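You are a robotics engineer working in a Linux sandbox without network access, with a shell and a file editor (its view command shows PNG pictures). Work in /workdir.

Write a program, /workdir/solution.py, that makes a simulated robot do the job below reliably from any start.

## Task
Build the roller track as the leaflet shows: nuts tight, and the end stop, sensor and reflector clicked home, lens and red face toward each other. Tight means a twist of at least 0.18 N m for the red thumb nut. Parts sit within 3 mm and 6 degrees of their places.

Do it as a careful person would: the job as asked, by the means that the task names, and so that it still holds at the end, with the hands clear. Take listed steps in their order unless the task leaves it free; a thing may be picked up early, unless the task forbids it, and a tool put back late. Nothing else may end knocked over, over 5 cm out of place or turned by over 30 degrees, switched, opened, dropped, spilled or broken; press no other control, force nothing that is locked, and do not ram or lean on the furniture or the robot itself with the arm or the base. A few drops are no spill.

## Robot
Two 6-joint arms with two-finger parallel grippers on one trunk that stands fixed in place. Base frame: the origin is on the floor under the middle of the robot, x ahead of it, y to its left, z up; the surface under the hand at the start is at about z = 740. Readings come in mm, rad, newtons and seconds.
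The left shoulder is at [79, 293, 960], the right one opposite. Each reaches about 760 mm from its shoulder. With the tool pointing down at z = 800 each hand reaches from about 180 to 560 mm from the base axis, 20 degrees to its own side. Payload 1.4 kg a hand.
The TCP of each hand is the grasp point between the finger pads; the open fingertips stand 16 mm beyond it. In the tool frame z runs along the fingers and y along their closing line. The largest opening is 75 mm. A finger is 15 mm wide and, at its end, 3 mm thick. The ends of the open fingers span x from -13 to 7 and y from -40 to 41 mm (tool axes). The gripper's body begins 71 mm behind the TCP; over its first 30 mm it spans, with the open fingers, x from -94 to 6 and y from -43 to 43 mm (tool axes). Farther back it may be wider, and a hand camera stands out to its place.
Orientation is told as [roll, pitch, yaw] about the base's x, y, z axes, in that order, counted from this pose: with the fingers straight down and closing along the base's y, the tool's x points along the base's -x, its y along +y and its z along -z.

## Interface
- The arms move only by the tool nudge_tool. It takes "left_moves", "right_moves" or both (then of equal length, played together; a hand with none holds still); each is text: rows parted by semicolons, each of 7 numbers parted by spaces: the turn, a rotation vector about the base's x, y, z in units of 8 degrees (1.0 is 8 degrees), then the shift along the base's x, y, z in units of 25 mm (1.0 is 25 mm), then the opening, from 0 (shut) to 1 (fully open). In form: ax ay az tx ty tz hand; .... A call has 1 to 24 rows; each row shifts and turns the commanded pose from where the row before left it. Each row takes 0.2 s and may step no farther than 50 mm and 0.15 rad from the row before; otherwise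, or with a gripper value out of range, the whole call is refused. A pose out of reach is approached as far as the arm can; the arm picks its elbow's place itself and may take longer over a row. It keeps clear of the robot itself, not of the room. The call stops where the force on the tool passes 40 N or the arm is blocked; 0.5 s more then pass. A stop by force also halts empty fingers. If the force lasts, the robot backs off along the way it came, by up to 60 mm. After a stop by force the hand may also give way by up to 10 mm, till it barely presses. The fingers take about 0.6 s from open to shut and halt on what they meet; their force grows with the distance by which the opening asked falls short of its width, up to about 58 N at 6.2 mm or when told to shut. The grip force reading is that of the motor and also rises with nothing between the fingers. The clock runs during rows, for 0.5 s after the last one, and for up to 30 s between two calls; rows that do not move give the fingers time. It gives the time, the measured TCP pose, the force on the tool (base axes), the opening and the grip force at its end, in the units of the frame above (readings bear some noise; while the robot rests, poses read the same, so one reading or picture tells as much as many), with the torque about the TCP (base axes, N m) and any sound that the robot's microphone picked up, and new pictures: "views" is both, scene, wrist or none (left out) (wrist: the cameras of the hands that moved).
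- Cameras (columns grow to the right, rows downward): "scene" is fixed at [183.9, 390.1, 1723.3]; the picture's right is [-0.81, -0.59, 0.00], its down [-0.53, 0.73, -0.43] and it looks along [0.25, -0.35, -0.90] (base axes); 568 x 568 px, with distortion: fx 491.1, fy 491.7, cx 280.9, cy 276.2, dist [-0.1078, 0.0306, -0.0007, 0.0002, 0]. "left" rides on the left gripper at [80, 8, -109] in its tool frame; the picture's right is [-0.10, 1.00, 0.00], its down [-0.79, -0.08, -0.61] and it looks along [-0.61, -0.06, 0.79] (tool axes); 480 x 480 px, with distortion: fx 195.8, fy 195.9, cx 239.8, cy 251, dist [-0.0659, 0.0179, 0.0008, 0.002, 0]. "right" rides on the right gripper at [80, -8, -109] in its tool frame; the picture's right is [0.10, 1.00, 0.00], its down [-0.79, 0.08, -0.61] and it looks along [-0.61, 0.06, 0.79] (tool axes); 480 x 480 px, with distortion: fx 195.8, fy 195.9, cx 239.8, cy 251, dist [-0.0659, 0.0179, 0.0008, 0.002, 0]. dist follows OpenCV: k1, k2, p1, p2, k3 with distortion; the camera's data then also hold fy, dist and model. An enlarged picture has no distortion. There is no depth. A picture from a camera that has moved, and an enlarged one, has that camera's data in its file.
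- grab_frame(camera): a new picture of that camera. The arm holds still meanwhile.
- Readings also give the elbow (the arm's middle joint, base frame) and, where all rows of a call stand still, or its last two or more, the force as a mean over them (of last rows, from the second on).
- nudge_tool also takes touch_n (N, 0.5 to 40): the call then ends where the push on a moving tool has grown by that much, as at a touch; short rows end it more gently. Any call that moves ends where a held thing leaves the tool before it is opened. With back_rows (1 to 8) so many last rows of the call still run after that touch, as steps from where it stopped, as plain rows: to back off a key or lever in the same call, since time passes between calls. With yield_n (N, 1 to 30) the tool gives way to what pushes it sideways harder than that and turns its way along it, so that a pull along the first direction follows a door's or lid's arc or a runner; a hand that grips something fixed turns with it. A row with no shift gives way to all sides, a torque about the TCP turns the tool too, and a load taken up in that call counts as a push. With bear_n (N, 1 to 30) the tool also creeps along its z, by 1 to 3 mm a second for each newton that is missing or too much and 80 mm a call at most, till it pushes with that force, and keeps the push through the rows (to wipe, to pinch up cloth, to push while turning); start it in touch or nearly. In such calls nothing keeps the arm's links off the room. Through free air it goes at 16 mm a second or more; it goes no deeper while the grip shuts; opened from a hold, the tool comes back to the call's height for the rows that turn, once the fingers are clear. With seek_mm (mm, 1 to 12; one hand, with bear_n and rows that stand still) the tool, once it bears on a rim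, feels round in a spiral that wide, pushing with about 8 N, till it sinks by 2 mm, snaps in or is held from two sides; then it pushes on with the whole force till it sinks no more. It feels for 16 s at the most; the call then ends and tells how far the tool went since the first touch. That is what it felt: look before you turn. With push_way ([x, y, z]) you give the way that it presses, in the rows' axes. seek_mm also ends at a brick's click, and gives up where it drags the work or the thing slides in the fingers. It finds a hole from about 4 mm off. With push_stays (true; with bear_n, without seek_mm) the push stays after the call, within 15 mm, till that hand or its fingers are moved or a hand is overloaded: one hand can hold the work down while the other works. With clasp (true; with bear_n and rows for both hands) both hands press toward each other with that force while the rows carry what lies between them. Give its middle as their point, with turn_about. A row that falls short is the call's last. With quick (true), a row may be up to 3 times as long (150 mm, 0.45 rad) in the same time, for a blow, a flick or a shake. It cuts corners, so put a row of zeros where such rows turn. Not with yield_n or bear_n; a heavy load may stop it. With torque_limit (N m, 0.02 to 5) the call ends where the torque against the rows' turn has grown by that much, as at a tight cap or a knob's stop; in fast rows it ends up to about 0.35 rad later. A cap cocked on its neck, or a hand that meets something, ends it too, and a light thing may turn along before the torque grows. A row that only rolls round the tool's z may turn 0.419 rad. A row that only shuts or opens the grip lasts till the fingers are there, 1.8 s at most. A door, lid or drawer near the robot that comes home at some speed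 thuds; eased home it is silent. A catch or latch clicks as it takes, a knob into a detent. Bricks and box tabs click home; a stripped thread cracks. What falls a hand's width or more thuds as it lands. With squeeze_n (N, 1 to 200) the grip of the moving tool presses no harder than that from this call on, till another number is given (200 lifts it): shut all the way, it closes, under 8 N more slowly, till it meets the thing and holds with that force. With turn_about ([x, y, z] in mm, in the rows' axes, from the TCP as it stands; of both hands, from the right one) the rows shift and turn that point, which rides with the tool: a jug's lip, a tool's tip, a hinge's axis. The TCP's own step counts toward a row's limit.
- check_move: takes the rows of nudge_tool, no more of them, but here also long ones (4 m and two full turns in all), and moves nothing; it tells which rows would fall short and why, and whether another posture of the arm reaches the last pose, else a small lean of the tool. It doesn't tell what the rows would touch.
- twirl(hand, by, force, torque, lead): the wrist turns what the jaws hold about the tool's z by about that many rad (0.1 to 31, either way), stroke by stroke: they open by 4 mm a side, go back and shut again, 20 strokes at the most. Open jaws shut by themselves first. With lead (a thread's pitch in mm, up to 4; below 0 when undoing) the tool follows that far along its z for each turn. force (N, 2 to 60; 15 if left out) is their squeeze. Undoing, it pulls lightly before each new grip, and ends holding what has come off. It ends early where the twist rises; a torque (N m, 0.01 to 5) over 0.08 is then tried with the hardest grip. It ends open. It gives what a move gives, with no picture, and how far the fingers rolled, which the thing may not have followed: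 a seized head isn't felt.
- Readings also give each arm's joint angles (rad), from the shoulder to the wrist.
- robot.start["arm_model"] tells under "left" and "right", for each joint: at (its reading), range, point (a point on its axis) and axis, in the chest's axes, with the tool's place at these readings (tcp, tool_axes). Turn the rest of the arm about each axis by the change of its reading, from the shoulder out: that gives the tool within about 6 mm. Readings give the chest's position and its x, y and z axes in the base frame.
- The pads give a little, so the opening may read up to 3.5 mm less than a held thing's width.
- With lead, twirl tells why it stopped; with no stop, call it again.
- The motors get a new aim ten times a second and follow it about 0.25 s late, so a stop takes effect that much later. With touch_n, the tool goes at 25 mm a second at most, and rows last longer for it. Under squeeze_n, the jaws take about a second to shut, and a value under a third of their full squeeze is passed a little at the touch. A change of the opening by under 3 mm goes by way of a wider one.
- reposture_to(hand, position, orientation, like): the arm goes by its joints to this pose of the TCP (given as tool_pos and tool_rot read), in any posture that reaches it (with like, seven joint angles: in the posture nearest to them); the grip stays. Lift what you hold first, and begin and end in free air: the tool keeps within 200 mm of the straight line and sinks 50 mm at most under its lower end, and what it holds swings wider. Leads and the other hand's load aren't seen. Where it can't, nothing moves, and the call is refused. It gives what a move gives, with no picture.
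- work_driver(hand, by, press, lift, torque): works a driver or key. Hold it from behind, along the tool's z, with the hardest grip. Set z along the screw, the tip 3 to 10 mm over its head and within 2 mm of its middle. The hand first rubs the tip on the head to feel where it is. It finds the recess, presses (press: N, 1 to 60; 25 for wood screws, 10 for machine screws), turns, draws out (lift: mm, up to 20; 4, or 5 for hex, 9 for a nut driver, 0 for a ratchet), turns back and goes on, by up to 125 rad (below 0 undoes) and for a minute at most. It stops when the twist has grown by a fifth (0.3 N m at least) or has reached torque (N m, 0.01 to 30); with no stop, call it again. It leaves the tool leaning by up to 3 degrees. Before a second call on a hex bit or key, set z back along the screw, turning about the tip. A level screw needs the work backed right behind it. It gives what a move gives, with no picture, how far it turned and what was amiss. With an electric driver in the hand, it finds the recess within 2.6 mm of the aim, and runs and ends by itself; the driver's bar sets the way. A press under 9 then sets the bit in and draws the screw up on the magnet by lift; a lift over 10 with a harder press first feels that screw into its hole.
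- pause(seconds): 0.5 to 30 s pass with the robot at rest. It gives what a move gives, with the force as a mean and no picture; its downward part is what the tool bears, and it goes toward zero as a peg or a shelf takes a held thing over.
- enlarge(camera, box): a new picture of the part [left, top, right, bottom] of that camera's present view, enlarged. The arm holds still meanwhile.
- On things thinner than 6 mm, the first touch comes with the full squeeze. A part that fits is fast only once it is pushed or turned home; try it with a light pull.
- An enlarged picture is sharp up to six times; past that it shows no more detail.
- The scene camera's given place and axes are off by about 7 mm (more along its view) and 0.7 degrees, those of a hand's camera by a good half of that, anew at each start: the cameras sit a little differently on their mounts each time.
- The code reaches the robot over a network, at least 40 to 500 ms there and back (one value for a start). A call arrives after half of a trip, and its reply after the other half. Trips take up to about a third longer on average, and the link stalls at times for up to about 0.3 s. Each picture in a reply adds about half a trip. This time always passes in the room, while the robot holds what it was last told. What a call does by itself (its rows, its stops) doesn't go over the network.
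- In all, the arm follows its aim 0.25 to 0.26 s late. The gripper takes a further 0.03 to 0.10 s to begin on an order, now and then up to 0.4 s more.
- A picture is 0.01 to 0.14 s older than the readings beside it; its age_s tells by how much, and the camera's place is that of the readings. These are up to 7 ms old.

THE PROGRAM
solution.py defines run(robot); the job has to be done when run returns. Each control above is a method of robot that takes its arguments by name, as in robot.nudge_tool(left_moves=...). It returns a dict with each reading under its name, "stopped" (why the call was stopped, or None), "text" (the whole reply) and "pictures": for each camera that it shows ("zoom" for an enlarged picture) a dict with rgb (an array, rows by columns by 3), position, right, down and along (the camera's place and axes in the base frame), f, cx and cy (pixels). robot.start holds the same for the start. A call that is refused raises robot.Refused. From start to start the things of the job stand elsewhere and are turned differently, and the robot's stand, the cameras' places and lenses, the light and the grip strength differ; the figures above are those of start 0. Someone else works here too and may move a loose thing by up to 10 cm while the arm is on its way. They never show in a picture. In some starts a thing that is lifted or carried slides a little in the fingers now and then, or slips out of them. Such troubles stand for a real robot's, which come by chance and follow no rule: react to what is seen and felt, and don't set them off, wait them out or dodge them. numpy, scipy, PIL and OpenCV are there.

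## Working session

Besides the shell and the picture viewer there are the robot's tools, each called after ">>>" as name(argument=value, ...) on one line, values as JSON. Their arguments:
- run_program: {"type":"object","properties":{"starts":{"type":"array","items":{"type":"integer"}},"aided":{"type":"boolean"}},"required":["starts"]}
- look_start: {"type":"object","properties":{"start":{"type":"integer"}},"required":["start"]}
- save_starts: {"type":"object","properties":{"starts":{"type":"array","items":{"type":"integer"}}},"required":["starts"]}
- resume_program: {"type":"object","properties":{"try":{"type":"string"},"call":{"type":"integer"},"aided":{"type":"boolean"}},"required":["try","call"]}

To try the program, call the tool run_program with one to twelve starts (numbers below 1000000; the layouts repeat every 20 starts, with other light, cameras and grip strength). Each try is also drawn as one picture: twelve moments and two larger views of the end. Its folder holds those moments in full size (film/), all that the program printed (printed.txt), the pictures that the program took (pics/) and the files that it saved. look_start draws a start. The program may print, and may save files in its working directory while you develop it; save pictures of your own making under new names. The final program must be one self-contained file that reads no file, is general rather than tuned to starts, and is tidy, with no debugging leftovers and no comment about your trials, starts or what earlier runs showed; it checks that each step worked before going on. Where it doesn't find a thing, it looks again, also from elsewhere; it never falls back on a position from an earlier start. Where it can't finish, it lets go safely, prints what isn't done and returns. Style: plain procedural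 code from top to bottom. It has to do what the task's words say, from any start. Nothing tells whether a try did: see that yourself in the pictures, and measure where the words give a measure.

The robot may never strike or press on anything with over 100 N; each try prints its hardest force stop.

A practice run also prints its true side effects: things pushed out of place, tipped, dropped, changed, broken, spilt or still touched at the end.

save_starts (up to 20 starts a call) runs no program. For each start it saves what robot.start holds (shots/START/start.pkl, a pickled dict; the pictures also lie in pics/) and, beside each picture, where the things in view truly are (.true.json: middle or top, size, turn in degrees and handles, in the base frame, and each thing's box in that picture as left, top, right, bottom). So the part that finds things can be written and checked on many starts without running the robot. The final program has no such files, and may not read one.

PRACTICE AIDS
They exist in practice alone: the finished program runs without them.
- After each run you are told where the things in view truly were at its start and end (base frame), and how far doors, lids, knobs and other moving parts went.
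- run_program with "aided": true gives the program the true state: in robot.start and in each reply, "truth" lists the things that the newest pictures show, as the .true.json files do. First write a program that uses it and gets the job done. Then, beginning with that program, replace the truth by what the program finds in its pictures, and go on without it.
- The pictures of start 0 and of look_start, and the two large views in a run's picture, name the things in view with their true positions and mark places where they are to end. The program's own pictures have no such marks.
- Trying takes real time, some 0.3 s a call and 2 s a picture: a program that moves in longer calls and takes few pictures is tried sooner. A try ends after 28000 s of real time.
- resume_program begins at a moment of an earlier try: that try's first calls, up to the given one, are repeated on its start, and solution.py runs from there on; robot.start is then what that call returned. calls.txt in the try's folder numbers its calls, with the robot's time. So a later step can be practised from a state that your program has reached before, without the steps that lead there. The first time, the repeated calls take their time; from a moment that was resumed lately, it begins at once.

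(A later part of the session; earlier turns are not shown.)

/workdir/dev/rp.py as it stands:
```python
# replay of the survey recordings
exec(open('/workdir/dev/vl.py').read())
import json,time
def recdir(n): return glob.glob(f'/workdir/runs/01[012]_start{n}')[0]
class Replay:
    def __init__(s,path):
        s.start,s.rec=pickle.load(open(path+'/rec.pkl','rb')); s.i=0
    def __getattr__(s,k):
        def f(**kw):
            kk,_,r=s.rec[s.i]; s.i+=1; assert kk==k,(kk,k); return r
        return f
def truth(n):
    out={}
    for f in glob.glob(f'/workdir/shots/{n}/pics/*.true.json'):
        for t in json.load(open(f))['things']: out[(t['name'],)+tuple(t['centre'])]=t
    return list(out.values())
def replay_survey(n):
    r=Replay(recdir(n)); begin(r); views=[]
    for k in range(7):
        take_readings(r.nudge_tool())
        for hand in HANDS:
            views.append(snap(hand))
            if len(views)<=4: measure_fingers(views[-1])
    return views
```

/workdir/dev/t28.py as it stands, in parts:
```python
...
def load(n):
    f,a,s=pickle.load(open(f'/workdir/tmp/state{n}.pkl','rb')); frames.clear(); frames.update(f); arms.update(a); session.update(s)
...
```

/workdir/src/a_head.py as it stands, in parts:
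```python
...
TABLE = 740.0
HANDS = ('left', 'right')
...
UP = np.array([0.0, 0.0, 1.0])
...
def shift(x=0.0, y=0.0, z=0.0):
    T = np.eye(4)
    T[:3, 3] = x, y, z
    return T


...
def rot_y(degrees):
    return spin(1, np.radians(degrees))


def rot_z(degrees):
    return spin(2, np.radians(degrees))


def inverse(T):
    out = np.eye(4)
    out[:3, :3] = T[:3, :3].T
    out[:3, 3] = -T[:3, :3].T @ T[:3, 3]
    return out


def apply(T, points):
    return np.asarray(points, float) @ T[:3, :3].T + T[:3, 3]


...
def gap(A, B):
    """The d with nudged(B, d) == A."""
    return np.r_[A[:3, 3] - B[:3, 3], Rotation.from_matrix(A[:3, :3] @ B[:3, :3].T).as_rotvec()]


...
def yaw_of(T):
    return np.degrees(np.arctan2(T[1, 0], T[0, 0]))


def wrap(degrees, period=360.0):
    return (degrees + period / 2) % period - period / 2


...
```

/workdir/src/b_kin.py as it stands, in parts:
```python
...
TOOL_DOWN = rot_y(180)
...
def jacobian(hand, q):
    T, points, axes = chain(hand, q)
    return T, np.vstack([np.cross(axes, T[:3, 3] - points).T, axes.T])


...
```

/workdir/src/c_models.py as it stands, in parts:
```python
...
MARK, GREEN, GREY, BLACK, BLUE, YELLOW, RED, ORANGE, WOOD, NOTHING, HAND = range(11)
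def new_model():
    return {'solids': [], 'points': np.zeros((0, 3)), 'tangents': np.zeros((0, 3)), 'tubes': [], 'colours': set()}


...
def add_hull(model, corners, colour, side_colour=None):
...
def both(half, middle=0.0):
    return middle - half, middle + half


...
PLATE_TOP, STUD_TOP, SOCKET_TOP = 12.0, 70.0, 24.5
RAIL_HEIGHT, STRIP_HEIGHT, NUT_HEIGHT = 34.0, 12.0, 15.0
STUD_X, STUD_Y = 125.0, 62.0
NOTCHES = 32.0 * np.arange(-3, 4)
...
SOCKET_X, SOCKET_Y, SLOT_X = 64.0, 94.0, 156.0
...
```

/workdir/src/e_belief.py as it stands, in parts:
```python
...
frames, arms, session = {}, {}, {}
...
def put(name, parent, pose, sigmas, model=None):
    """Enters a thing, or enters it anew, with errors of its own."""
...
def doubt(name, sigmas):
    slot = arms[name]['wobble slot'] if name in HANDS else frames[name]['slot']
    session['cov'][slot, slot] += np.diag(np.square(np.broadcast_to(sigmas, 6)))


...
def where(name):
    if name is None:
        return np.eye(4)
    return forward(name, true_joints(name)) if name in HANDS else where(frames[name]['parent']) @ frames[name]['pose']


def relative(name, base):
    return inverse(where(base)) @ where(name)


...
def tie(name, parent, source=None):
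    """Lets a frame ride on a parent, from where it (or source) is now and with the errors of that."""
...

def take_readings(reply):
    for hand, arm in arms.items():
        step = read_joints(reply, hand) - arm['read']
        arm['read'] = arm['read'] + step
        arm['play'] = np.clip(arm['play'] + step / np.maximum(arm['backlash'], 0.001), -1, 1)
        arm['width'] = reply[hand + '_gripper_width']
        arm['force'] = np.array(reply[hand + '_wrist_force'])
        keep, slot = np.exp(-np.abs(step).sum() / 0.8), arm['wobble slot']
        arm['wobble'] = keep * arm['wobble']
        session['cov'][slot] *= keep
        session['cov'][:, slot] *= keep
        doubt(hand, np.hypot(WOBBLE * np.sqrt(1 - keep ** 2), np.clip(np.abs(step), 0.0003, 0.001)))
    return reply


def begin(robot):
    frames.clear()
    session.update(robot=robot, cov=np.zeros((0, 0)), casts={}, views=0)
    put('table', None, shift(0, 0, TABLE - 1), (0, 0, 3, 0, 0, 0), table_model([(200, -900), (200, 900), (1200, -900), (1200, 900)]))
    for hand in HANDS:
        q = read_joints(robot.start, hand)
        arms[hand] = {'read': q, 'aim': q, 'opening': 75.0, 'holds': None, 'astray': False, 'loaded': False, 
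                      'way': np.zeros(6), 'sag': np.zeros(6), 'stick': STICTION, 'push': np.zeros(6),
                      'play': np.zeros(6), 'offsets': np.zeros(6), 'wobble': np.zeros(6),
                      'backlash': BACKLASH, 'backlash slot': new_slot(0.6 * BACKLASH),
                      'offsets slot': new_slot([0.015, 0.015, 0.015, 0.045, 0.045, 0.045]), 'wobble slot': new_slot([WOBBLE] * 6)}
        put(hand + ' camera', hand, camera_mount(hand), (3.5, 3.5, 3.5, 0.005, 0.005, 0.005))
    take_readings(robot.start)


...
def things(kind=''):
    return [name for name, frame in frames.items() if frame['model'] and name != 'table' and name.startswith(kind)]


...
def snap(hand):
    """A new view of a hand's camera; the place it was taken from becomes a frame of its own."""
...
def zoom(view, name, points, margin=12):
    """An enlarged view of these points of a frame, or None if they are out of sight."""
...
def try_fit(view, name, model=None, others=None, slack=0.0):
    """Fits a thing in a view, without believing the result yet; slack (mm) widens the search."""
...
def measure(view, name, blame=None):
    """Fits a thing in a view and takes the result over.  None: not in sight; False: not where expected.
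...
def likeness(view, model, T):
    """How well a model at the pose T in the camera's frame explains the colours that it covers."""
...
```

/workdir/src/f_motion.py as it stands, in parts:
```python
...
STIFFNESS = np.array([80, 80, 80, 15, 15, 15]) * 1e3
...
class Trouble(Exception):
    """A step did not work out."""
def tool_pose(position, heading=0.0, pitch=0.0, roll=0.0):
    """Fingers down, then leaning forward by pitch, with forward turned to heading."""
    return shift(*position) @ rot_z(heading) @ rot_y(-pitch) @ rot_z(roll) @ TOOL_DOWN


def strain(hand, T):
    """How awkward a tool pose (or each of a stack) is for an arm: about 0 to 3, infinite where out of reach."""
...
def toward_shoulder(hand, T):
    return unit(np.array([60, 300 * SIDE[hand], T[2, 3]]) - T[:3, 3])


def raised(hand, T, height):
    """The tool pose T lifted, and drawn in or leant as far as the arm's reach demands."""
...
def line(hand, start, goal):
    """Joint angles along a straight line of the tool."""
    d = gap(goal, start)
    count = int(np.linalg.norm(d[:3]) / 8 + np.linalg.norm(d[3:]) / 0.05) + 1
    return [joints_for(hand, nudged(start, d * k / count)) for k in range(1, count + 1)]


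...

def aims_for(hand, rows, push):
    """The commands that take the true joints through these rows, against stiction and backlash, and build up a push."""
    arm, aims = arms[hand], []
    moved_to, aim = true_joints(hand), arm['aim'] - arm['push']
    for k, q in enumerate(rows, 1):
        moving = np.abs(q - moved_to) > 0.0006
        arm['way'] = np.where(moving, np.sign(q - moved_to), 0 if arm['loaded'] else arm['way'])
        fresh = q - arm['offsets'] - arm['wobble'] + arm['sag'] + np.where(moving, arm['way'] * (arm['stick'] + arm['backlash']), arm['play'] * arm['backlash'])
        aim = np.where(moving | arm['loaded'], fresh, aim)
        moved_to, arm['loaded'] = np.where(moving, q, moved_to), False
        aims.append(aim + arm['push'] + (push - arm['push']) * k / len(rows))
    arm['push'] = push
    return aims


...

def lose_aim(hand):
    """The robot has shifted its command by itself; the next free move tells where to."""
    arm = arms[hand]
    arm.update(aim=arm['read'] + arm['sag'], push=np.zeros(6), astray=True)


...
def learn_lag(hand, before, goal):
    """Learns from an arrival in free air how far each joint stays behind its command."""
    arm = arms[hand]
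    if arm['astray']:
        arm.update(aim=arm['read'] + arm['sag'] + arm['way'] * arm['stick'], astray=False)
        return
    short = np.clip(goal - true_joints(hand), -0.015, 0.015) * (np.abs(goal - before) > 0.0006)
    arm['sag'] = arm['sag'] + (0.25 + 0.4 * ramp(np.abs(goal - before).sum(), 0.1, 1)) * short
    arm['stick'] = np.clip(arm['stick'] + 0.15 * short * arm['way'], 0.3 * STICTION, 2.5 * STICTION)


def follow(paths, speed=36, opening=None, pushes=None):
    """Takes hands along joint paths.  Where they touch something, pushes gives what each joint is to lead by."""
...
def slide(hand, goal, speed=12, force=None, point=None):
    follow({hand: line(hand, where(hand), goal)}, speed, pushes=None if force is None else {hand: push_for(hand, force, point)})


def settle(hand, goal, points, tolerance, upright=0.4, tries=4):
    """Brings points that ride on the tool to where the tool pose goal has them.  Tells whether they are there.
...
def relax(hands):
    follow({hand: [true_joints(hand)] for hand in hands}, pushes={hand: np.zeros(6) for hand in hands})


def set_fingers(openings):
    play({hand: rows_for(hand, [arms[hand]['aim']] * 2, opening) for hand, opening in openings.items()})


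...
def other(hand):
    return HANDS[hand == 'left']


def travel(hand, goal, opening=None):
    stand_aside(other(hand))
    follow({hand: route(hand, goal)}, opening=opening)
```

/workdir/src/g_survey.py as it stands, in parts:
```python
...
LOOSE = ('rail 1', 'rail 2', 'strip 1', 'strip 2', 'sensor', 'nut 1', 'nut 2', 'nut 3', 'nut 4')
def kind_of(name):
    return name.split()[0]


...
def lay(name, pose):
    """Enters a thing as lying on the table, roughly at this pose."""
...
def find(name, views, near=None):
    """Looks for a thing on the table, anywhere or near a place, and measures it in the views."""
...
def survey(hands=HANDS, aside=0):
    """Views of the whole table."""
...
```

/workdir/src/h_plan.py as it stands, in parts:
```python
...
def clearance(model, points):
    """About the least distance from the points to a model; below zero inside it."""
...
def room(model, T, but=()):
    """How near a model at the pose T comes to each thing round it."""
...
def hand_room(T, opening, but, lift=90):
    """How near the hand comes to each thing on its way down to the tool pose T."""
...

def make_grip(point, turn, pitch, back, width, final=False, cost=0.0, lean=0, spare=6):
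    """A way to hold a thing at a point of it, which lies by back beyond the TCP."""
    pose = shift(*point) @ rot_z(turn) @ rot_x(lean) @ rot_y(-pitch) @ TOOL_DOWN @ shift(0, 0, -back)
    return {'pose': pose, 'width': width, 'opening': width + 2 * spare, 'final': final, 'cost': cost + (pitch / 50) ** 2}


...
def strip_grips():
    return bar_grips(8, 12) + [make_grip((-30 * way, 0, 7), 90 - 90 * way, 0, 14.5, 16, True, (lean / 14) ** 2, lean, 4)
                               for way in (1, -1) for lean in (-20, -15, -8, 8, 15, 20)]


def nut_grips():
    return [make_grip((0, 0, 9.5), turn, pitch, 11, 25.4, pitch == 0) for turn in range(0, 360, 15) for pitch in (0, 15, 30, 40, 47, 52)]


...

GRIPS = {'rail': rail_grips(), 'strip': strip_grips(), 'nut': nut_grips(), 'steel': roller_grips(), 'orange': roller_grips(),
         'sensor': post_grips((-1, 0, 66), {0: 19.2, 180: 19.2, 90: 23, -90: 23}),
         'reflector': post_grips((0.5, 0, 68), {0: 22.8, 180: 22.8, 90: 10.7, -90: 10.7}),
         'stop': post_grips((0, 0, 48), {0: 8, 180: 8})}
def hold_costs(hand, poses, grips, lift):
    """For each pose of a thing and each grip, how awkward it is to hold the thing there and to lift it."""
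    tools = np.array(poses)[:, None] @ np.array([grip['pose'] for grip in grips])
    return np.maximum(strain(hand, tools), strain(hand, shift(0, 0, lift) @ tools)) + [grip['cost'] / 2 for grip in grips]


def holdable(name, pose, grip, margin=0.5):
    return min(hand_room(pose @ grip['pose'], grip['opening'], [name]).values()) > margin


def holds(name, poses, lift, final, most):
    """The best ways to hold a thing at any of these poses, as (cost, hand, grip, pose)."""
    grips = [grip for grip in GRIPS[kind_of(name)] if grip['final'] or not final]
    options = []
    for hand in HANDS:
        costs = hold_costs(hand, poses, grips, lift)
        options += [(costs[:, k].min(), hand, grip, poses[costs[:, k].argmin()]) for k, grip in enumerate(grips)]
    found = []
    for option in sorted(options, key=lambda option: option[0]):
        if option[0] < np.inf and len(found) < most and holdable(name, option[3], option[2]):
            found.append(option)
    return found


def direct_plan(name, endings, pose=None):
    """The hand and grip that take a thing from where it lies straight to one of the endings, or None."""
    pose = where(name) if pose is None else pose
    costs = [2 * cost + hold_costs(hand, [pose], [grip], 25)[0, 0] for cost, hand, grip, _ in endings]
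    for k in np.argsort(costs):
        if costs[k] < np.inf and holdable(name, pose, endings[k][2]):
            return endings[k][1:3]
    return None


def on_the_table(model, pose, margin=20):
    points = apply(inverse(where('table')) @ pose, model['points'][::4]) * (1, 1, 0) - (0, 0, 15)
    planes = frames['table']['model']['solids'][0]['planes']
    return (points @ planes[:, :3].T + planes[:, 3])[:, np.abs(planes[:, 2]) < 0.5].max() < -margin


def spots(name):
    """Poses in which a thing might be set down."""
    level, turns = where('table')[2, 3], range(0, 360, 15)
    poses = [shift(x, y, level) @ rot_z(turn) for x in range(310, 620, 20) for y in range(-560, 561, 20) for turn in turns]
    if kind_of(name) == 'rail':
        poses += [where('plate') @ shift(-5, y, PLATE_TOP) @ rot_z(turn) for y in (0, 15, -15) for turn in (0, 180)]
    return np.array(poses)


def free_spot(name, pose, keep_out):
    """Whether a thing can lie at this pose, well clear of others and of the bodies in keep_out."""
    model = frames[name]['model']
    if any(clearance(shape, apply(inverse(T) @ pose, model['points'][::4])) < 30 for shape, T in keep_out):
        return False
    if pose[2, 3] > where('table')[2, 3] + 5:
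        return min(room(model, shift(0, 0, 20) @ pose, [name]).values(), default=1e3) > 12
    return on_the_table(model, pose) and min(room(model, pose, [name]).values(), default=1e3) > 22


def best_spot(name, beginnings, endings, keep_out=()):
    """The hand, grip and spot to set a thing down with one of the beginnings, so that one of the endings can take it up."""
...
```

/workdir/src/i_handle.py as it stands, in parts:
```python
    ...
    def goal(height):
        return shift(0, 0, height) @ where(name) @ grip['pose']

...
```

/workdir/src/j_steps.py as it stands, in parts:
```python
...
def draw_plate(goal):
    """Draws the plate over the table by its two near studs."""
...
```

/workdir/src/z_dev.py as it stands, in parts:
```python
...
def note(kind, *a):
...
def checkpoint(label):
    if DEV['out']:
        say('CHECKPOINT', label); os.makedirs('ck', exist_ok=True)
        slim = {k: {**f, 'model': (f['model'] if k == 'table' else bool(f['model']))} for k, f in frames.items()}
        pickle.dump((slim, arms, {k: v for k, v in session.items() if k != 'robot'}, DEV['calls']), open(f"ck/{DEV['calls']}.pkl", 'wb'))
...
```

```bash
cd /workdir && python - <<'E'
s=open('src/e_belief.py').read()
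s=s.replace("""'astray': False, 'loaded': False, 
""","""'astray': False, 'loaded': False, 'weight': 0.0,
""")
s=s.replace("session.update(robot=robot, cov=np.zeros((0, 0)), casts={}, views=0)","session.update(robot=robot, cov=np.zeros((0, 0)), casts={}, views=0, fitted=[], faced=set(), heard='')")
open('src/e_belief.py','w').write(s)

s=open('src/f_motion.py').read()
s=s.replace("""        fresh = q - arm['offsets'] - arm['wobble'] + arm['sag'] + np.where(moving, arm['way'] * (arm['stick'] + arm['backlash']), arm['play'] * arm['backlash'])
""","""        fresh = q - arm['offsets'] - arm['wobble'] + arm['sag'] + weight_lead(hand, q)
        fresh += np.where(moving, arm['way'] * (arm['stick'] + arm['backlash']), arm['play'] * arm['backlash'])
""")
s=s.replace("""def aims_for(hand, rows, push):""","""def weight_lead(hand, q):
    return arms[hand]['weight'] * jacobian(hand, q)[1][2] / STIFFNESS


def aims_for(hand, rows, push):""")
s=s.replace("arm.update(aim=arm['read'] + arm['sag'], push=np.zeros(6), astray=True)","arm.update(aim=arm['read'] + arm['sag'] + weight_lead(hand, arm['read']), push=np.zeros(6), astray=True)")
s=s.replace("""        arm.update(aim=arm['read'] + arm['sag'] + arm['way'] * arm['stick'], astray=False)
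""","""        lose_aim(hand)
        arm.update(aim=arm['aim'] + arm['way'] * arm['stick'], astray=False)
""")
open('src/f_motion.py','w').write(s)

s=open('src/h_plan.py').read()
a=s.index("def make_grip"); b=s.index("def nut_grips")
s=s[:a]+'''def make_grip(point, turn, pitch, back, width, final=False, cost=0.0, spare=6):
    """A way to hold a thing at a point of it, which lies by back beyond the TCP."""
    pose = shift(*point) @ rot_z(turn) @ rot_y(-pitch) @ TOOL_DOWN @ shift(0, 0, -back)
    return {'pose': pose, 'pitch': pitch, 'width': width, 'opening': width + 2 * spare, 'final': final, 'cost': cost + (pitch / 50) ** 2}


def bar_grips(height, back, offset):
    """Across a rail or strip; the final ones leave a hole in sight of the hand's camera."""
    grips = [make_grip((-offset * way, 0, height), 90 - 90 * way, pitch, back, 16, True) for way in (1, -1) for pitch in range(0, 41, 10)]
    return grips + [make_grip((x, 0, height), turn, pitch, back, 16, cost=0.5 + abs(x) / 40)
                    for x in (0, 30, -30, 60, -60) for turn in (0, 180) for pitch in (0, 15, 30, 40, 50)]


def rail_grips():
    """Rails that are too far to take across are fetched by a tooth, with the fingers in its notches."""
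    return bar_grips(22, 6, 30) + [make_grip((x, 0, 32), turn, pitch, 13, 25.8, cost=1 + abs(x) / 40, spare=1.3)
                                   for x in NOTCHES[1:] - 16 for turn in (90, -90) for pitch in (*range(0, 61, 5), 63, 66)]


'''+s[b:]
s=s.replace("'strip': strip_grips()","'strip': bar_grips(8, 12, 48)")
a=s.index("def holds("); b=s.index("def direct_plan")
s=s[:a]+'''def holds(name, poses, lift, final, most):
    """Ways to hold a thing at any of these poses, as (cost, hand, grip, pose): the best first, and at most so many of a pitch."""
    grips = [grip for grip in GRIPS[kind_of(name)] if grip['final'] or not final]
    options = []
    for hand in HANDS:
        costs = hold_costs(hand, poses, grips, lift)
        options += [(costs[:, k].min(), hand, grip, poses[costs[:, k].argmin()]) for k, grip in enumerate(grips)]
    found = []
    for cost, hand, grip, pose in sorted(options, key=lambda option: option[0]):
        alike = sum(option[1] == hand and option[2]['pitch'] == grip['pitch'] for option in found)
        if cost < np.inf and alike < most and holdable(name, pose, grip):
            found.append((cost, hand, grip, pose))
    return found


'''+s[b:]
a=s.index("def direct_plan"); b=s.index("def on_the_table")
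s=s[:a]+'''def direct_plan(name, endings, pose, limit=np.inf):
    """The hand and grip that take a thing from this pose straight to one of the endings, or None."""
    firsts = np.array([hold_costs(hand, [pose], [grip], 25)[0, 0] for _, hand, grip, _ in endings])
    for k in np.argsort(firsts + [2 * ending[0] for ending in endings]):
        if firsts[k] < limit and holdable(name, pose, endings[k][2]):
            return endings[k][1:3]
    return None


'''+s[b:]
s=s.replace("""    return np.array(poses)


def free_spot""","""    if kind_of(name) == 'nut':
        strips = [thing for thing in session['fitted'] if kind_of(thing) == 'strip']
        poses += [where(strip) @ shift(x, 0, STRIP_HEIGHT) @ rot_z(turn) for strip in strips for x in range(-80, 81, 20) for turn in turns]
    return np.array(poses)


def free_spot""")
s+='''
def swept(name, goal):
    """A model, in the base frame, of the space that a thing passes through as it slides to the pose goal."""
    model, points = new_model(), frames[name]['model']['points']
    corners = np.vstack([apply(T, points) for T in (where(name), goal)])
    add_hull(model, corners[ConvexHull(corners[:, :2]).vertices].repeat(2, 0) * (1, 1, 0) + TABLE * UP
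             + np.resize([-20, 100], (2 * len(ConvexHull(corners[:, :2]).vertices), 1)) * UP, GREY)
    model['points'] = corners
    return model


def drag_plans(name):
    """Ways to draw a far strip or nut nearer with shut fingertips, the best first, as (hand, tool pose, way)."""
    pose, plans = where(name), []
    for hand in HANDS:
        inward = toward_shoulder(hand, pose)
        if kind_of(name) == 'strip':
            ways, behind, height = [pose[:3, 1] * np.sign(pose[:3, 1] @ inward)], 13, 6
        else:
            ways, behind, height = [rot_z(turn)[:3, :3] @ inward for turn in range(-45, 46, 15)], 3, NUT_HEIGHT + 1.5
        for way, pitch, roll in product(ways, range(20, 66, 3), both(90)):
            heading = np.degrees(np.arctan2(-way[1], -way[0]))
            tool = tool_pose(pose[:3, 3] - behind * way + height * UP, heading, pitch, roll) @ shift(0, 0, -16)
            plans.append((strain(hand, tool) + (pitch / 50) ** 2 - 2 * way @ inward, hand, tool, way))
    return [plan[1:] for plan in sorted(plans, key=lambda plan: plan[0]) if plan[0] < np.inf]
'''
open('src/h_plan.py','w').write(s)
E
python - <<'E'
exec(open('/workdir/dev/rp.py').read())
for n in range(20):
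    f,a,s=pickle.load(open(f'/workdir/tmp/state{n}.pkl','rb')); frames.clear(); frames.update(f); arms.update(a); session.update(s)
    def r(k): return '%s(%.0f,%.0f,%s)'%(k[0]+k[-1],*where(k)[:2,3],'%.0f'%wrap(yaw_of(where(k))-90,180) if k[0] in 'rsh' else '')
    print(n,' '.join(r(k) for k in ('rail 1','rail 2','strip 1','strip 2','holder','sensor','nut 1','nut 2','nut 3','nut 4','plate','cradle')))
E
```

```text
0 r1(575,252,-1) r2(687,213,-3) s1(566,-447,-2) s2(614,-452,4) hr(408,-397,-0) sr(493,-364,-69) n1(697,-318,) n2(717,-143,) n3(307,-308,) n4(406,-584,) pe(524,-91,) ce(447,290,)
1 r1(571,423,24) r2(693,348,-8) s1(562,-365,3) s2(723,-341,-7) hr(465,-287,-16) sr(332,-128,51) n1(322,-330,) n2(366,21,) n3(622,-187,) n4(348,-220,) pe(521,56,) ce(385,412,)
2 r1(572,297,4) r2(640,316,4) s1(575,-423,0) s2(754,-449,-25) hr(432,-384,9) sr(327,-107,-9) n1(442,-515,) n2(387,-549,) n3(649,-320,) n4(647,-498,) pe(540,-72,) ce(437,280,)
3 r1(620,416,10) r2(732,418,-0) s1(623,-279,6) s2(698,-295,6) hr(482,-236,1) sr(781,-235,-18) n1(551,-216,) n2(423,-95,) n3(559,-425,) n4(413,-254,) pe(588,74,) ce(463,411,)
4 r1(688,370,-0) r2(634,299,3) s1(612,-455,15) s2(781,-420,19) hr(414,-329,-2) sr(312,-295,-2) n1(531,-253,) n2(361,-38,) n3(533,-446,) n4(326,-397,) pe(527,-34,) ce(472,338,)
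5 r1(546,386,-1) r2(621,470,-15) s1(756,-358,52) s2(591,-407,5) hr(414,-251,1) sr(450,-387,-42) n1(345,-233,) n2(517,-336,) n3(558,-210,) n4(500,-417,) pe(524,32,) ce(409,401,)
6 r1(530,314,14) r2(710,231,-7) s1(599,-445,-5) s2(663,-442,-5) hr(426,-377,-3) sr(802,-293,-63) n1(541,-316,) n2(521,-446,) n3(379,-231,) n4(349,-319,) pe(534,-86,) ce(400,229,)
7 r1(489,404,-83) r2(795,229,-3) s1(628,-473,-3) s2(673,-480,-2) hr(525,-468,-13) sr(368,-168,-64) n1(439,-393,) n2(359,-321,) n3(737,-422,) n4(762,-474,) pe(567,-134,) ce(491,191,)
8 r1(738,335,86) r2(545,349,-4) s1(596,-417,1) s2(678,-152,5) hr(398,-358,-2) sr(322,-263,-70) n1(350,-500,) n2(361,-102,) n3(374,53,) n4(498,-397,) pe(529,-38,) ce(402,323,)
9 r1(595,416,10) r2(739,301,-1) s1(619,-351,4) s2(710,-353,12) hr(509,-276,24) sr(423,-144,-21) n1(550,-412,) n2(446,-416,) n3(374,-315,) n4(407,-70,) pe(578,22,) ce(455,342,)
10 r1(598,350,-4) r2(670,351,-6) s1(579,-320,-1) s2(632,-360,-3) hr(492,-283,18) sr(358,-298,-75) n1(511,-439,) n2(400,-434,) n3(730,-218,) n4(793,-320,) pe(537,12,) ce(455,348,)
11 r1(640,360,3) r2(799,422,-21) s1(638,-329,1) s2(683,-323,2) hr(457,-279,1) sr(420,-118,-55) n1(537,-261,) n2(462,-409,) n3(384,-223,) n4(583,-374,) pe(587,15,) ce(478,359,)
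12 r1(559,364,23) r2(687,320,6) s1(527,-351,1) s2(682,-396,-5) hr(435,-338,-2) sr(326,-147,-76) n1(605,-360,) n2(338,-369,) n3(342,-201,) n4(331,-491,) pe(528,-27,) ce(404,314,)
13 r1(613,377,-1) r2(716,417,21) s1(578,-346,-4) s2(675,-333,-16) hr(418,-311,1) sr(320,-268,-6) n1(527,-327,) n2(505,-471,) n3(509,-202,) n4(344,-90,) pe(526,15,) ce(451,382,)
14 r1(598,412,2) r2(700,419,2) s1(620,-285,-4) s2(744,-348,17) hr(446,-251,-5) sr(367,-349,-22) n1(541,-426,) n2(557,-178,) n3(368,-150,) n4(357,128,) pe(542,59,) ce(427,393,)
15 r1(599,268,-2) r2(654,310,0) s1(607,-416,-12) s2(702,-243,-11) hr(432,-386,1) sr(381,-182,-63) n1(355,-79,) n2(497,-458,) n3(471,-515,) n4(376,-516,) pe(537,-75,) ce(437,280,)
16 r1(554,433,2) r2(622,436,8) s1(585,-243,5) s2(725,-330,-12) hr(440,-227,2) sr(653,-317,-54) n1(523,-255,) n2(518,-186,) n3(511,-395,) n4(365,-285,) pe(539,85,) ce(423,417,)
17 r1(638,256,0) r2(699,215,0) s1(591,-420,-5) s2(683,-437,-18) hr(479,-401,19) sr(329,-249,67) n1(338,-86,) n2(677,-222,) n3(671,-105,) n4(387,-545,) pe(529,-87,) ce(481,266,)
18 r1(592,376,6) r2(774,442,38) s1(648,-329,0) s2(580,-325,4) hr(421,-282,-7) sr(523,-321,-90) n1(498,-452,) n2(397,-479,) n3(327,-363,) n4(708,-417,) pe(528,13,) ce(428,358,)
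19 r1(563,354,2) r2(628,351,-4) s1(336,-268,1) s2(506,-511,-86) hr(425,-324,-7) sr(445,-360,-63) n1(323,-456,) n2(582,-317,) n3(636,-258,) n4(682,-188,) pe(524,-32,) ce(425,340,)
```

```bash
cd /workdir && python - <<'E'
s=open('src/h_plan.py').read()
a=s.index("def swept("); b=s.index("def drag_plans")
s=s[:a]+'''def swept(name, goal):
    """A model, in the base frame, of the space that a thing passes through as it slides to the pose goal."""
    model, points = new_model(), frames[name]['model']['points']
    model['points'] = np.vstack([apply(T, points) for T in (where(name), goal)])
    outline = model['points'][ConvexHull(model['points'][:, :2]).vertices, :2]
    add_hull(model, [(x, y, TABLE + z) for x, y in outline for z in (-20, 100)], GREY)
    return model


'''+s[b:]
open('src/h_plan.py','w').write(s)
E
cat > src/i_handle.py <<'E'
# ---------------------------------------------------------------- taking up and setting down

WEIGHTS = {'rail': 1.6, 'steel': 2.0, 'orange': 0.5, 'strip': 0.6, 'nut': 0.1, 'sensor': 0.2, 'reflector': 0.2, 'stop': 0.3}


def look(hand, *names):
    """Measures things with a hand's camera.  Tells whether the last one is as expected (None if out of sight)."""
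    view = snap(hand)
    return [measure(view, name) for name in names][-1]


def landmarks():
    return ['plate'] + [name for name in session['fitted'] if kind_of(name) in ('rail', 'strip')]


def face_forward(hand, name):
    """Finds which way the sensor's lens or the reflector's red face looks."""
    view = zoom(snap(hand), name, frames[name]['model']['points'])
    start, parent, scores = frames[name]['pose'], frames[name]['parent'], {}
    for turn in range(0, 360, 30) if view else ():
        put(name, parent, start @ rot_z(turn), (2, 2, 1, 0.01, 0.01, 0.15))
        fit = try_fit(view, name)
        scores[turn] = likeness(view, frames[name]['model'], fit['pose']) + 0.2 * fit['share']
    note('facing', name, {k: round(float(v), 2) for k, v in scores.items()})
    put(name, parent, start @ rot_z(max(scores, key=scores.get, default=0)), (2, 2, 1, 0.01, 0.01, 0.15))
    if not (view and measure(view, name)):
        raise Trouble(f'the {name} cannot be made out')
    session['faced'].add(name)
    if abs(yaw_of(inverse(start) @ frames[name]['pose'])) > 12:
        raise Trouble(f'the {name} faces another way')


def find_again(hand, name):
    """Looks for a thing that is not where it was: from here, from higher up, then over the whole table."""
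    last = where(name)
    session['faced'].discard(name)
    views = [snap(hand)]
    follow({hand: line(hand, where(hand), raised(hand, where(hand), 70))})
    views.append(snap(hand))
    if not (find(name, views, last) or find(name, survey([hand])) or find(name, survey())):
        raise Trouble(f'the {name} is lost')


def check_place(hand, name):
    if not look(hand, name):
        find_again(hand, name)
        raise Trouble(f'the {name} had moved')


def fingertips(T):
    return apply(T, [(x, 0, 16) for x in (-5.3, 5.7)])


def carry(hand, name):
    """From now on the hand holds this thing, or none."""
    arms[hand].update(holds=name, weight=WEIGHTS[kind_of(name)] if name else 0.0, loaded=True)


def take_up(hand, name, grip):
    """Takes a thing up and measures how it sits in the fingers."""
    def goal(height):
        return shift(0, 0, height) @ where(name) @ grip['pose']

    over = apply(where(name), frames[name]['model']['points'])[:, 2].max() + 5 - fingertips(goal(0))[:, 2].min()
    leeway = (grip['opening'] - grip['width']) / 2
    note('take', hand, name, {k: v for k, v in grip.items() if k != 'pose'}, where(name)[:3, 3], strain(hand, goal(0)))
    travel(hand, raised(hand, goal(0), over + 35), grip['opening'])
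    check_place(hand, name)
    if name in ('sensor', 'reflector') and name not in session['faced']:
        face_forward(hand, name)
    slide(hand, goal(over))
    check_place(hand, name)
    settle(hand, goal(over), [(0, 0, 12)], max(0.9, leeway / 3))
    slide(hand, goal(0), 8)
    settle(hand, goal(0), [(0, 0, 12)], 1.5, upright=1, tries=3)
    note('miss', name, gap(inverse(goal(0)) @ where(hand), np.eye(4)))
    set_fingers({hand: 0})
    note('width', name, arms[hand]['width'])
    if not -5 < arms[hand]['width'] - grip['width'] < 4:
        set_fingers({hand: grip['opening']})
        slide(hand, raised(hand, where(hand), over + 20))
        raise Trouble(f'the fingers missed the {name}')
    tie(name, hand)
    carry(hand, name)
    arms[hand]['grip'] = grip
    doubt(name, (1.5, 1.5, 1.5, 0.03, 0.03, 0.03))
    slide(hand, raised(hand, where(hand), 25), 8)
    look_at_held(hand)


def look_at_held(hand, *others):
    """Measures other things and then the held thing, which may have slid."""
    name, view = arms[hand]['holds'], snap(hand)
    for thing in others:
        measure(view, thing)
    for slid in (0.2, 5):
        doubt(name, slid * np.array([1, 0.2, 1, 0.004, 0.03, 0.004]))
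        if measure(view, name):
            note('held', name, relative(name, hand))
            return
    raise Trouble(f'the {name} cannot be seen in the fingers')


def tool_for(hand, pose, height=0):
    """The tool's pose that has the held thing so high over this pose."""
    return shift(0, 0, height) @ pose @ inverse(relative(arms[hand]['holds'], hand))


def let_go(hand, parent):
    name = arms[hand]['holds']
    carry(hand, None)
    relax([hand])
    tie(name, parent)
    set_fingers({hand: arms[hand]['grip']['opening']})
    doubt(name, (1, 1, 1, 0.01, 0.01, 0.01))
    slide(hand, raised(hand, where(hand), 45), 10)


def set_down(hand, pose):
    name = arms[hand]['holds']
    note('park', name, pose[:3, 3], yaw_of(pose))
    on_plate = pose[2, 3] > where('table')[2, 3] + 5
    place = inverse(where('plate')) @ pose
    travel(hand, raised(hand, tool_for(hand, pose), 30))
    look_at_held(hand, *landmarks())
    if on_plate:
        line_up(hand, place, [(0, 0, 0)], 5, 1.8)
        pose = where('plate') @ place
    else:
        slide(hand, tool_for(hand, pose, 5))
    slide(hand, tool_for(hand, pose), 4, force=-2 * UP)
    note('landed', name, gap(where(name), pose))
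    let_go(hand, 'table')
    lay(name, inverse(where('table')) @ pose)
    if not look(hand, name):
        find_again(hand, name)


def misses(name, place, points):
    """How far points of a thing are from where they belong, in the plate's axes."""
    return apply(relative(name, 'plate'), points) - apply(place, points)


def line_up(hand, place, points, height, tolerance):
    """Holds the thing so high over its place on the plate that the points are over theirs."""
    name = arms[hand]['holds']
    for _ in range(4):
        goal = tool_for(hand, where('plate') @ place, height)
        if np.linalg.norm(gap(goal, where(hand))[:3]) > 6:
            slide(hand, goal)
        settle(hand, goal, apply(relative(name, hand), points), tolerance, tries=3)
        look_at_held(hand, *landmarks())
        miss = misses(name, place, points) - height * UP
        note('line', name, height, miss)
        if np.linalg.norm(miss * (1, 1, 0.3), axis=1).max() < 1.3 * tolerance:
            return


def drag(hand, name, tool, way, length):
    """Draws a thing a stroke nearer, with the shut fingertips behind it or on top of it."""
    touch = inverse(where(name)) @ tool
    note('drag', hand, name, where(name)[:3, 3], way, length, np.degrees(np.arccos(-tool[2, 2])), strain(hand, tool))

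    def goal(height):
        return shift(0, 0, height) @ where(name) @ touch

    travel(hand, raised(hand, goal(0), 45), 0)
    check_place(hand, name)
    slide(hand, goal(14))
    check_place(hand, name)
    settle(hand, goal(14), [(0, 0, 16)], 1.8)
    force = -2 * UP * (kind_of(name) == 'nut' or tool[2, 2] > -0.75) - 0.5 * UP
    slide(hand, goal(0), 5, force)
    note('touch', name, gap(where(hand), goal(0)), arms[hand]['force'])
    slide(hand, shift(*length * way) @ goal(0), 7, force + 1.0 * way)
    moved = (where(hand) - goal(0))[:3, 3] @ way
    relax([hand])
    slide(hand, raised(hand, where(hand), 40))
    lay(name, shift(*moved * way) @ frames[name]['pose'])
    doubt(name, (5, 5, 0, 0, 0, 0.05))
    if not look(hand, name):
        find_again(hand, name)
    note('dragged', name, moved, where(name)[:3, 3], yaw_of(where(name)))


E
cat > src/j_bring.py <<'E'
# ---------------------------------------------------------------- bringing things within reach

STUDS = [(x, y) for x in both(STUD_X) for y in (STUD_Y, -STUD_Y)]
TWIRL_REACH = 475.0
EASY = 2.3


def reach_to(point):
    return min(np.hypot(point[0] - 60, point[1] - y) for y in both(300))


def any_final_grip(name):
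    return [(0, hand, grip, None) for hand in HANDS for grip in GRIPS[kind_of(name)] if grip['final']]


def in_the_way(name, goal):
    """The things that a thing would meet on its way over the table to the pose goal."""
    before = room(frames[name]['model'], where(name), [name])
    return [thing for thing, distance in room(swept(name, goal), np.eye(4), [name]).items()
            if distance < min(14, before.get(thing, 1e3) - 1)]


def draw_nearer(name, endings, keep_out):
    """One step toward drawing a far thing in: a stroke, or clearing its way.  Tells whether there was any."""
    plans = [plan for plan in drag_plans(name)[:12] if min(hand_room(plan[1], 0, [name], 30).values()) > 1]
    for clearing, (hand, tool, way) in product((False, True), plans[:4]):
        lengths = [20, 40, 60, 80]
        enough = next((k for k in lengths if direct_plan(name, endings, shift(*(k - 8) * way) @ where(name), EASY)), 80)
        for length in range(enough, 19, -20):
            goal = shift(*length * way) @ where(name)
            obstacles = in_the_way(name, goal)
            if not obstacles and (clearing or length >= min(enough, 40)):
                drag(hand, name, tool, way, length)
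                return True
            if clearing and all(thing in LOOSE and thing not in session['fitted'] for thing in obstacles):
                move_on(obstacles[0], any_final_grip(obstacles[0]), [swept(name, shift(*200 * way) @ where(name)), *keep_out])
                return True
    return False


def move_on(name, endings, keep_out=()):
    """Brings a thing a step nearer to where one of the endings can take it up, and out of the spaces keep_out."""
    beginnings = holds(name, [where(name)], 20, False, 2)
    far = not beginnings or beginnings[0][0] > EASY + 0.5
    if far and kind_of(name) in ('strip', 'nut') and len(keep_out) < 3 and draw_nearer(name, endings, keep_out):
        return
    plan = beginnings and (best_spot(name, beginnings, endings, keep_out) or best_spot(name, beginnings, any_final_grip(name), keep_out))
    if not plan:
        raise Trouble(f'there is no way to fetch the {name}')
    hand, grip, spot = plan
    take_up(hand, name, grip)
    set_down(hand, spot)


def fetch(name, places, lift):
    """Takes a thing up so that it can go to one of its places on the plate; returns the hand."""
    for hand in HANDS:
        if arms[hand]['holds'] == name:
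            return hand
    for _ in range(12):
        endings = holds(name, [where('plate') @ place for place in places], lift, True, 30)
        if not endings:
            raise Trouble(f'the place of the {name} is out of reach')
        plan = direct_plan(name, endings, where(name))
        if plan:
            take_up(plan[0], name, plan[1])
            return plan[0]
        move_on(name, endings)
    raise Trouble(f'the {name} does not come within reach')


def plate_goal():
    """The nearest place of the plate where a hand can turn a nut on each stud."""
    for pull in range(0, 260, 5):
        goal = shift(-pull, 0, 0) @ where('plate')
        if max(reach_to(apply(goal, (*stud, 0))) for stud in STUDS) < TWIRL_REACH:
            break
    return goal


E
sed -n '/^def draw_plate/,/^def park/p' src/j_steps.py | head -n -1 >> src/j_bring.py
cat >> src/j_bring.py <<'E'
def bring_plate():
    goal = plate_goal()
    for _ in range(12):
        obstacles = [name for name in in_the_way('plate', goal) if name in LOOSE]
        if not obstacles:
            break
        move_on(obstacles[0], any_final_grip(obstacles[0]), [swept('plate', goal)])
    if np.linalg.norm(gap(goal, where('plate'))[:3]) > 8:
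        draw_plate(goal)


E
git init -q . 2>/dev/null; mv src/j_steps.py tmp/j_steps_old.py
cat > src/k_steps.py <<'E'
# ---------------------------------------------------------------- the leaflet's steps

HOLES, PINS, FOOT = [(x, 0, 0) for x in both(STUD_X)], [(x, 0, 0) for x in both(STUD_Y)], [(0, 0, 0)]
RAIL_TOP = PLATE_TOP + RAIL_HEIGHT
STRIP_TOP = RAIL_TOP + STRIP_HEIGHT
POST_DEPTH = SOCKET_TOP - PLATE_TOP

# For each kind: the points of it that have to meet their places, the height at which they go in, and how well to aim.
ENTRIES = {'rail': (HOLES, STUD_TOP - PLATE_TOP, 1.2), 'strip': (HOLES, STUD_TOP - RAIL_TOP, 1.2),
           'steel': (PINS, 15.5, 1.3), 'orange': (PINS, 15.5, 1.3), 'nut': (FOOT, STUD_TOP - STRIP_TOP, 1.0),
           'stop': ([(x, 0, 0) for x in both(25)], POST_DEPTH, 1.0), 'sensor': (FOOT, POST_DEPTH, 1.0), 'reflector': (FOOT, POST_DEPTH, 1.0)}
SEARCH = ((0, 0), (0, 0), (-1.5, 0), (1.5, 0), (0, -1.5), (0, 1.5), (-3, 0), (3, 0))


def height_of(name, place):
    """How high the highest of a thing's meeting points is above its place."""
    return misses(name, place, ENTRIES[kind_of(name)][0])[:, 2].max()


def enter(hand, place):
    """Lowers the held thing until it has gone into its place; where it stays on the rim, tries again a little aside."""
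    name = arms[hand]['holds']
    points, entry, tolerance = ENTRIES[kind_of(name)]
    for offset in SEARCH:
        aim = shift(*offset) @ place
        line_up(hand, aim, points, entry + 4, tolerance)
        slide(hand, tool_for(hand, where('plate') @ aim, entry - 6), 3, force=-2 * UP)
        look_at_held(hand, *landmarks())
        note('pressed', name, misses(name, place, points))
        if height_of(name, place) < entry - 4:
            return
        slide(hand, shift(0, 0, entry + 6 - height_of(name, place)) @ where(hand), 6)
    raise Trouble(f'the {name} does not go in')


def push_home(hand, place):
    name = arms[hand]['holds']
    if height_of(name, place) > 20:
        slide(hand, tool_for(hand, where('plate') @ place, 8), 6, force=-1 * UP)
    for force in (3, 6, 10):
        slide(hand, tool_for(hand, where('plate') @ place), 4, force=-force * UP)
        look_at_held(hand, *landmarks())
        note('home', name, force, misses(name, place, ENTRIES[kind_of(name)][0]))
        if height_of(name, place) < 2:
            return
    raise Trouble(f'the {name} does not go home')


def click_home(hand, place):
    name = arms[hand]['holds']
    session['heard'] = ''
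    for force in (6, 12, 18, 24, 30):
        slide(hand, tool_for(hand, where('plate') @ place), 4, force=-force * UP, point=where(name)[:3, 3])
        look_at_held(hand, *landmarks())
        note('home', name, force, misses(name, place, ENTRIES[kind_of(name)][0]), arms[hand]['force'], session['heard'])
        if 'click' in session['heard']:
            return
    raise Trouble(f'the {name} does not click')


def screw_on(hand, place):
    name = arms[hand]['holds']
    line_up(hand, place, FOOT, STUD_TOP - STRIP_TOP + 4, 1.0)
    checkpoint(name + ' over')
    slide(hand, tool_for(hand, where('plate') @ place, 8), 3, force=-2 * UP)
    look_at_held(hand, *landmarks())
    note('pressed', name, misses(name, place, FOOT))
    relax([hand])
    for _ in range(5):
        reply = take_readings(session['robot'].twirl(hand=hand, by=20, lead=1.0, torque=0.25))
        lose_aim(hand)
        arms[hand]['opening'] = arms[hand]['width']
        tie(name, 'plate')
        put(name, 'plate', place @ shift(0, 0, 6), (1, 1, 5, 0.01, 0.01, 0.1))
        look(hand, *landmarks(), name)
        note('twirled', name, misses(name, place, FOOT), arms[hand]['width'], relative(hand, 'plate')[:3, 3] - place[:3, 3])
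        if reply['stopped']:
            break


def fit_part(name, places):
    """Fetches a part and fits it in one of its places, which are all as good as each other."""
    kind = kind_of(name)
    entry = ENTRIES[kind][1]
    hand = fetch(name, places, entry + 10)
    place = min(places, key=lambda place: strain(hand, tool_for(hand, where('plate') @ place)))
    travel(hand, raised(hand, tool_for(hand, where('plate') @ place, entry), 22))
    look_at_held(hand, *landmarks())
    checkpoint(name + ' held')
    if kind == 'nut':
        screw_on(hand, place)
    else:
        enter(hand, place)
        (click_home if kind in ('stop', 'sensor', 'reflector') else push_home)(hand, place)
    let_go(hand, 'plate')
    seen = look(hand, *landmarks(), name)
    note('FITTED', name, seen, misses(name, place, ENTRIES[kind][0]))
    if not seen or np.abs(misses(name, place, ENTRIES[kind][0])).max() > 3.5:
        raise Trouble(f'the {name} has not stayed in its place')
    put(name, 'plate', place, (0.6, 0.6, 0.3, 0.004, 0.004, 0.004))
    session['fitted'].append(name)
    checkpoint(name + ' fitted')


def leaflet():
    """The parts in the leaflet's order: each one's kind and its places in the plate's frame."""
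    def places(x, y, z, turns):
        return [shift(x, y, z) @ rot_z(turn) for turn in turns]

    steps = [('rail', places(0, y, PLATE_TOP, (0, 180))) for y in (STUD_Y, -STUD_Y)]
    steps += [('steel', places(NOTCHES[k], 0, 39.5, both(90))) for k in (5, 3, 2, 1, 0)]
    steps += [('orange', places(NOTCHES[k], 0, 39.5, both(90))) for k in (6, 4)]
    steps += [('strip', places(0, y, RAIL_TOP, (0, 180))) for y in (STUD_Y, -STUD_Y)]
    steps += [('nut', places(x, y, STRIP_TOP, range(0, 360, 15))) for x, y in STUDS]
    return steps + [('stop', places(SLOT_X, 0, PLATE_TOP, both(90))), ('sensor', places(SOCKET_X, -SOCKET_Y, PLATE_TOP, [90])),
                    ('reflector', places(SOCKET_X, SOCKET_Y, PLATE_TOP, [-90]))]


def next_part(kind, place):
    """The part of a kind to take next: one that a hand holds, or else one that is near at hand and near its place."""
    def effort(name):
        point = where(name)[:3, 3]
        return -1 if frames[name]['parent'] in HANDS else reach_to(point) + 0.5 * np.linalg.norm(point - (where('plate') @ place)[:3, 3])

    return min((name for name in things(kind) if name not in session['fitted']), key=effort)


def recover():
    """Brings the hands into free air after a trouble."""
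    for hand in HANDS:
        name = arms[hand]['holds']
        if name and arms[hand]['width'] < arms[hand]['grip']['width'] - 6:
            carry(hand, None)
            lay(name, shift(*where(name)[:2, 3]) @ rot_z(yaw_of(where(name))))
            find_again(hand, name)


def persist(step, *arguments):
    for tries_left in range(4, -1, -1):
        try:
            return step(*arguments)
        except Trouble as trouble:
            note('TROUBLE', trouble)
            if not tries_left:
                raise
            recover()


def build():
    for kind, places in leaflet()[len(session['fitted']):]:
        persist(fit_part, next_part(kind, places[0]), places)


E
python - <<'E'
s=open('/workdir/src/h_plan.py').read()
s=s.replace('''    if any(clearance(shape, apply(inverse(T) @ pose, model['points'][::4])) < 30 for shape, T in keep_out):''','''    if any(clearance(space, apply(pose, model['points'][::4])) < 30 for space in keep_out):''').replace("well clear of others and of the bodies in keep_out","well clear of others and of the spaces keep_out")
open('/workdir/src/h_plan.py','w').write(s)
s=open('/workdir/src/e_belief.py').read()
s=s.replace("""def take_readings(reply):
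""","""def take_readings(reply):
    session['heard'] += str(reply.get('sound', ''))
""")
open('/workdir/src/e_belief.py','w').write(s)
E
grep -rhi -e sound -e thud -e click runs/*/log.txt runs/*/printed.txt | head -5 | cut -c1-400
```

```text
(no output)
```

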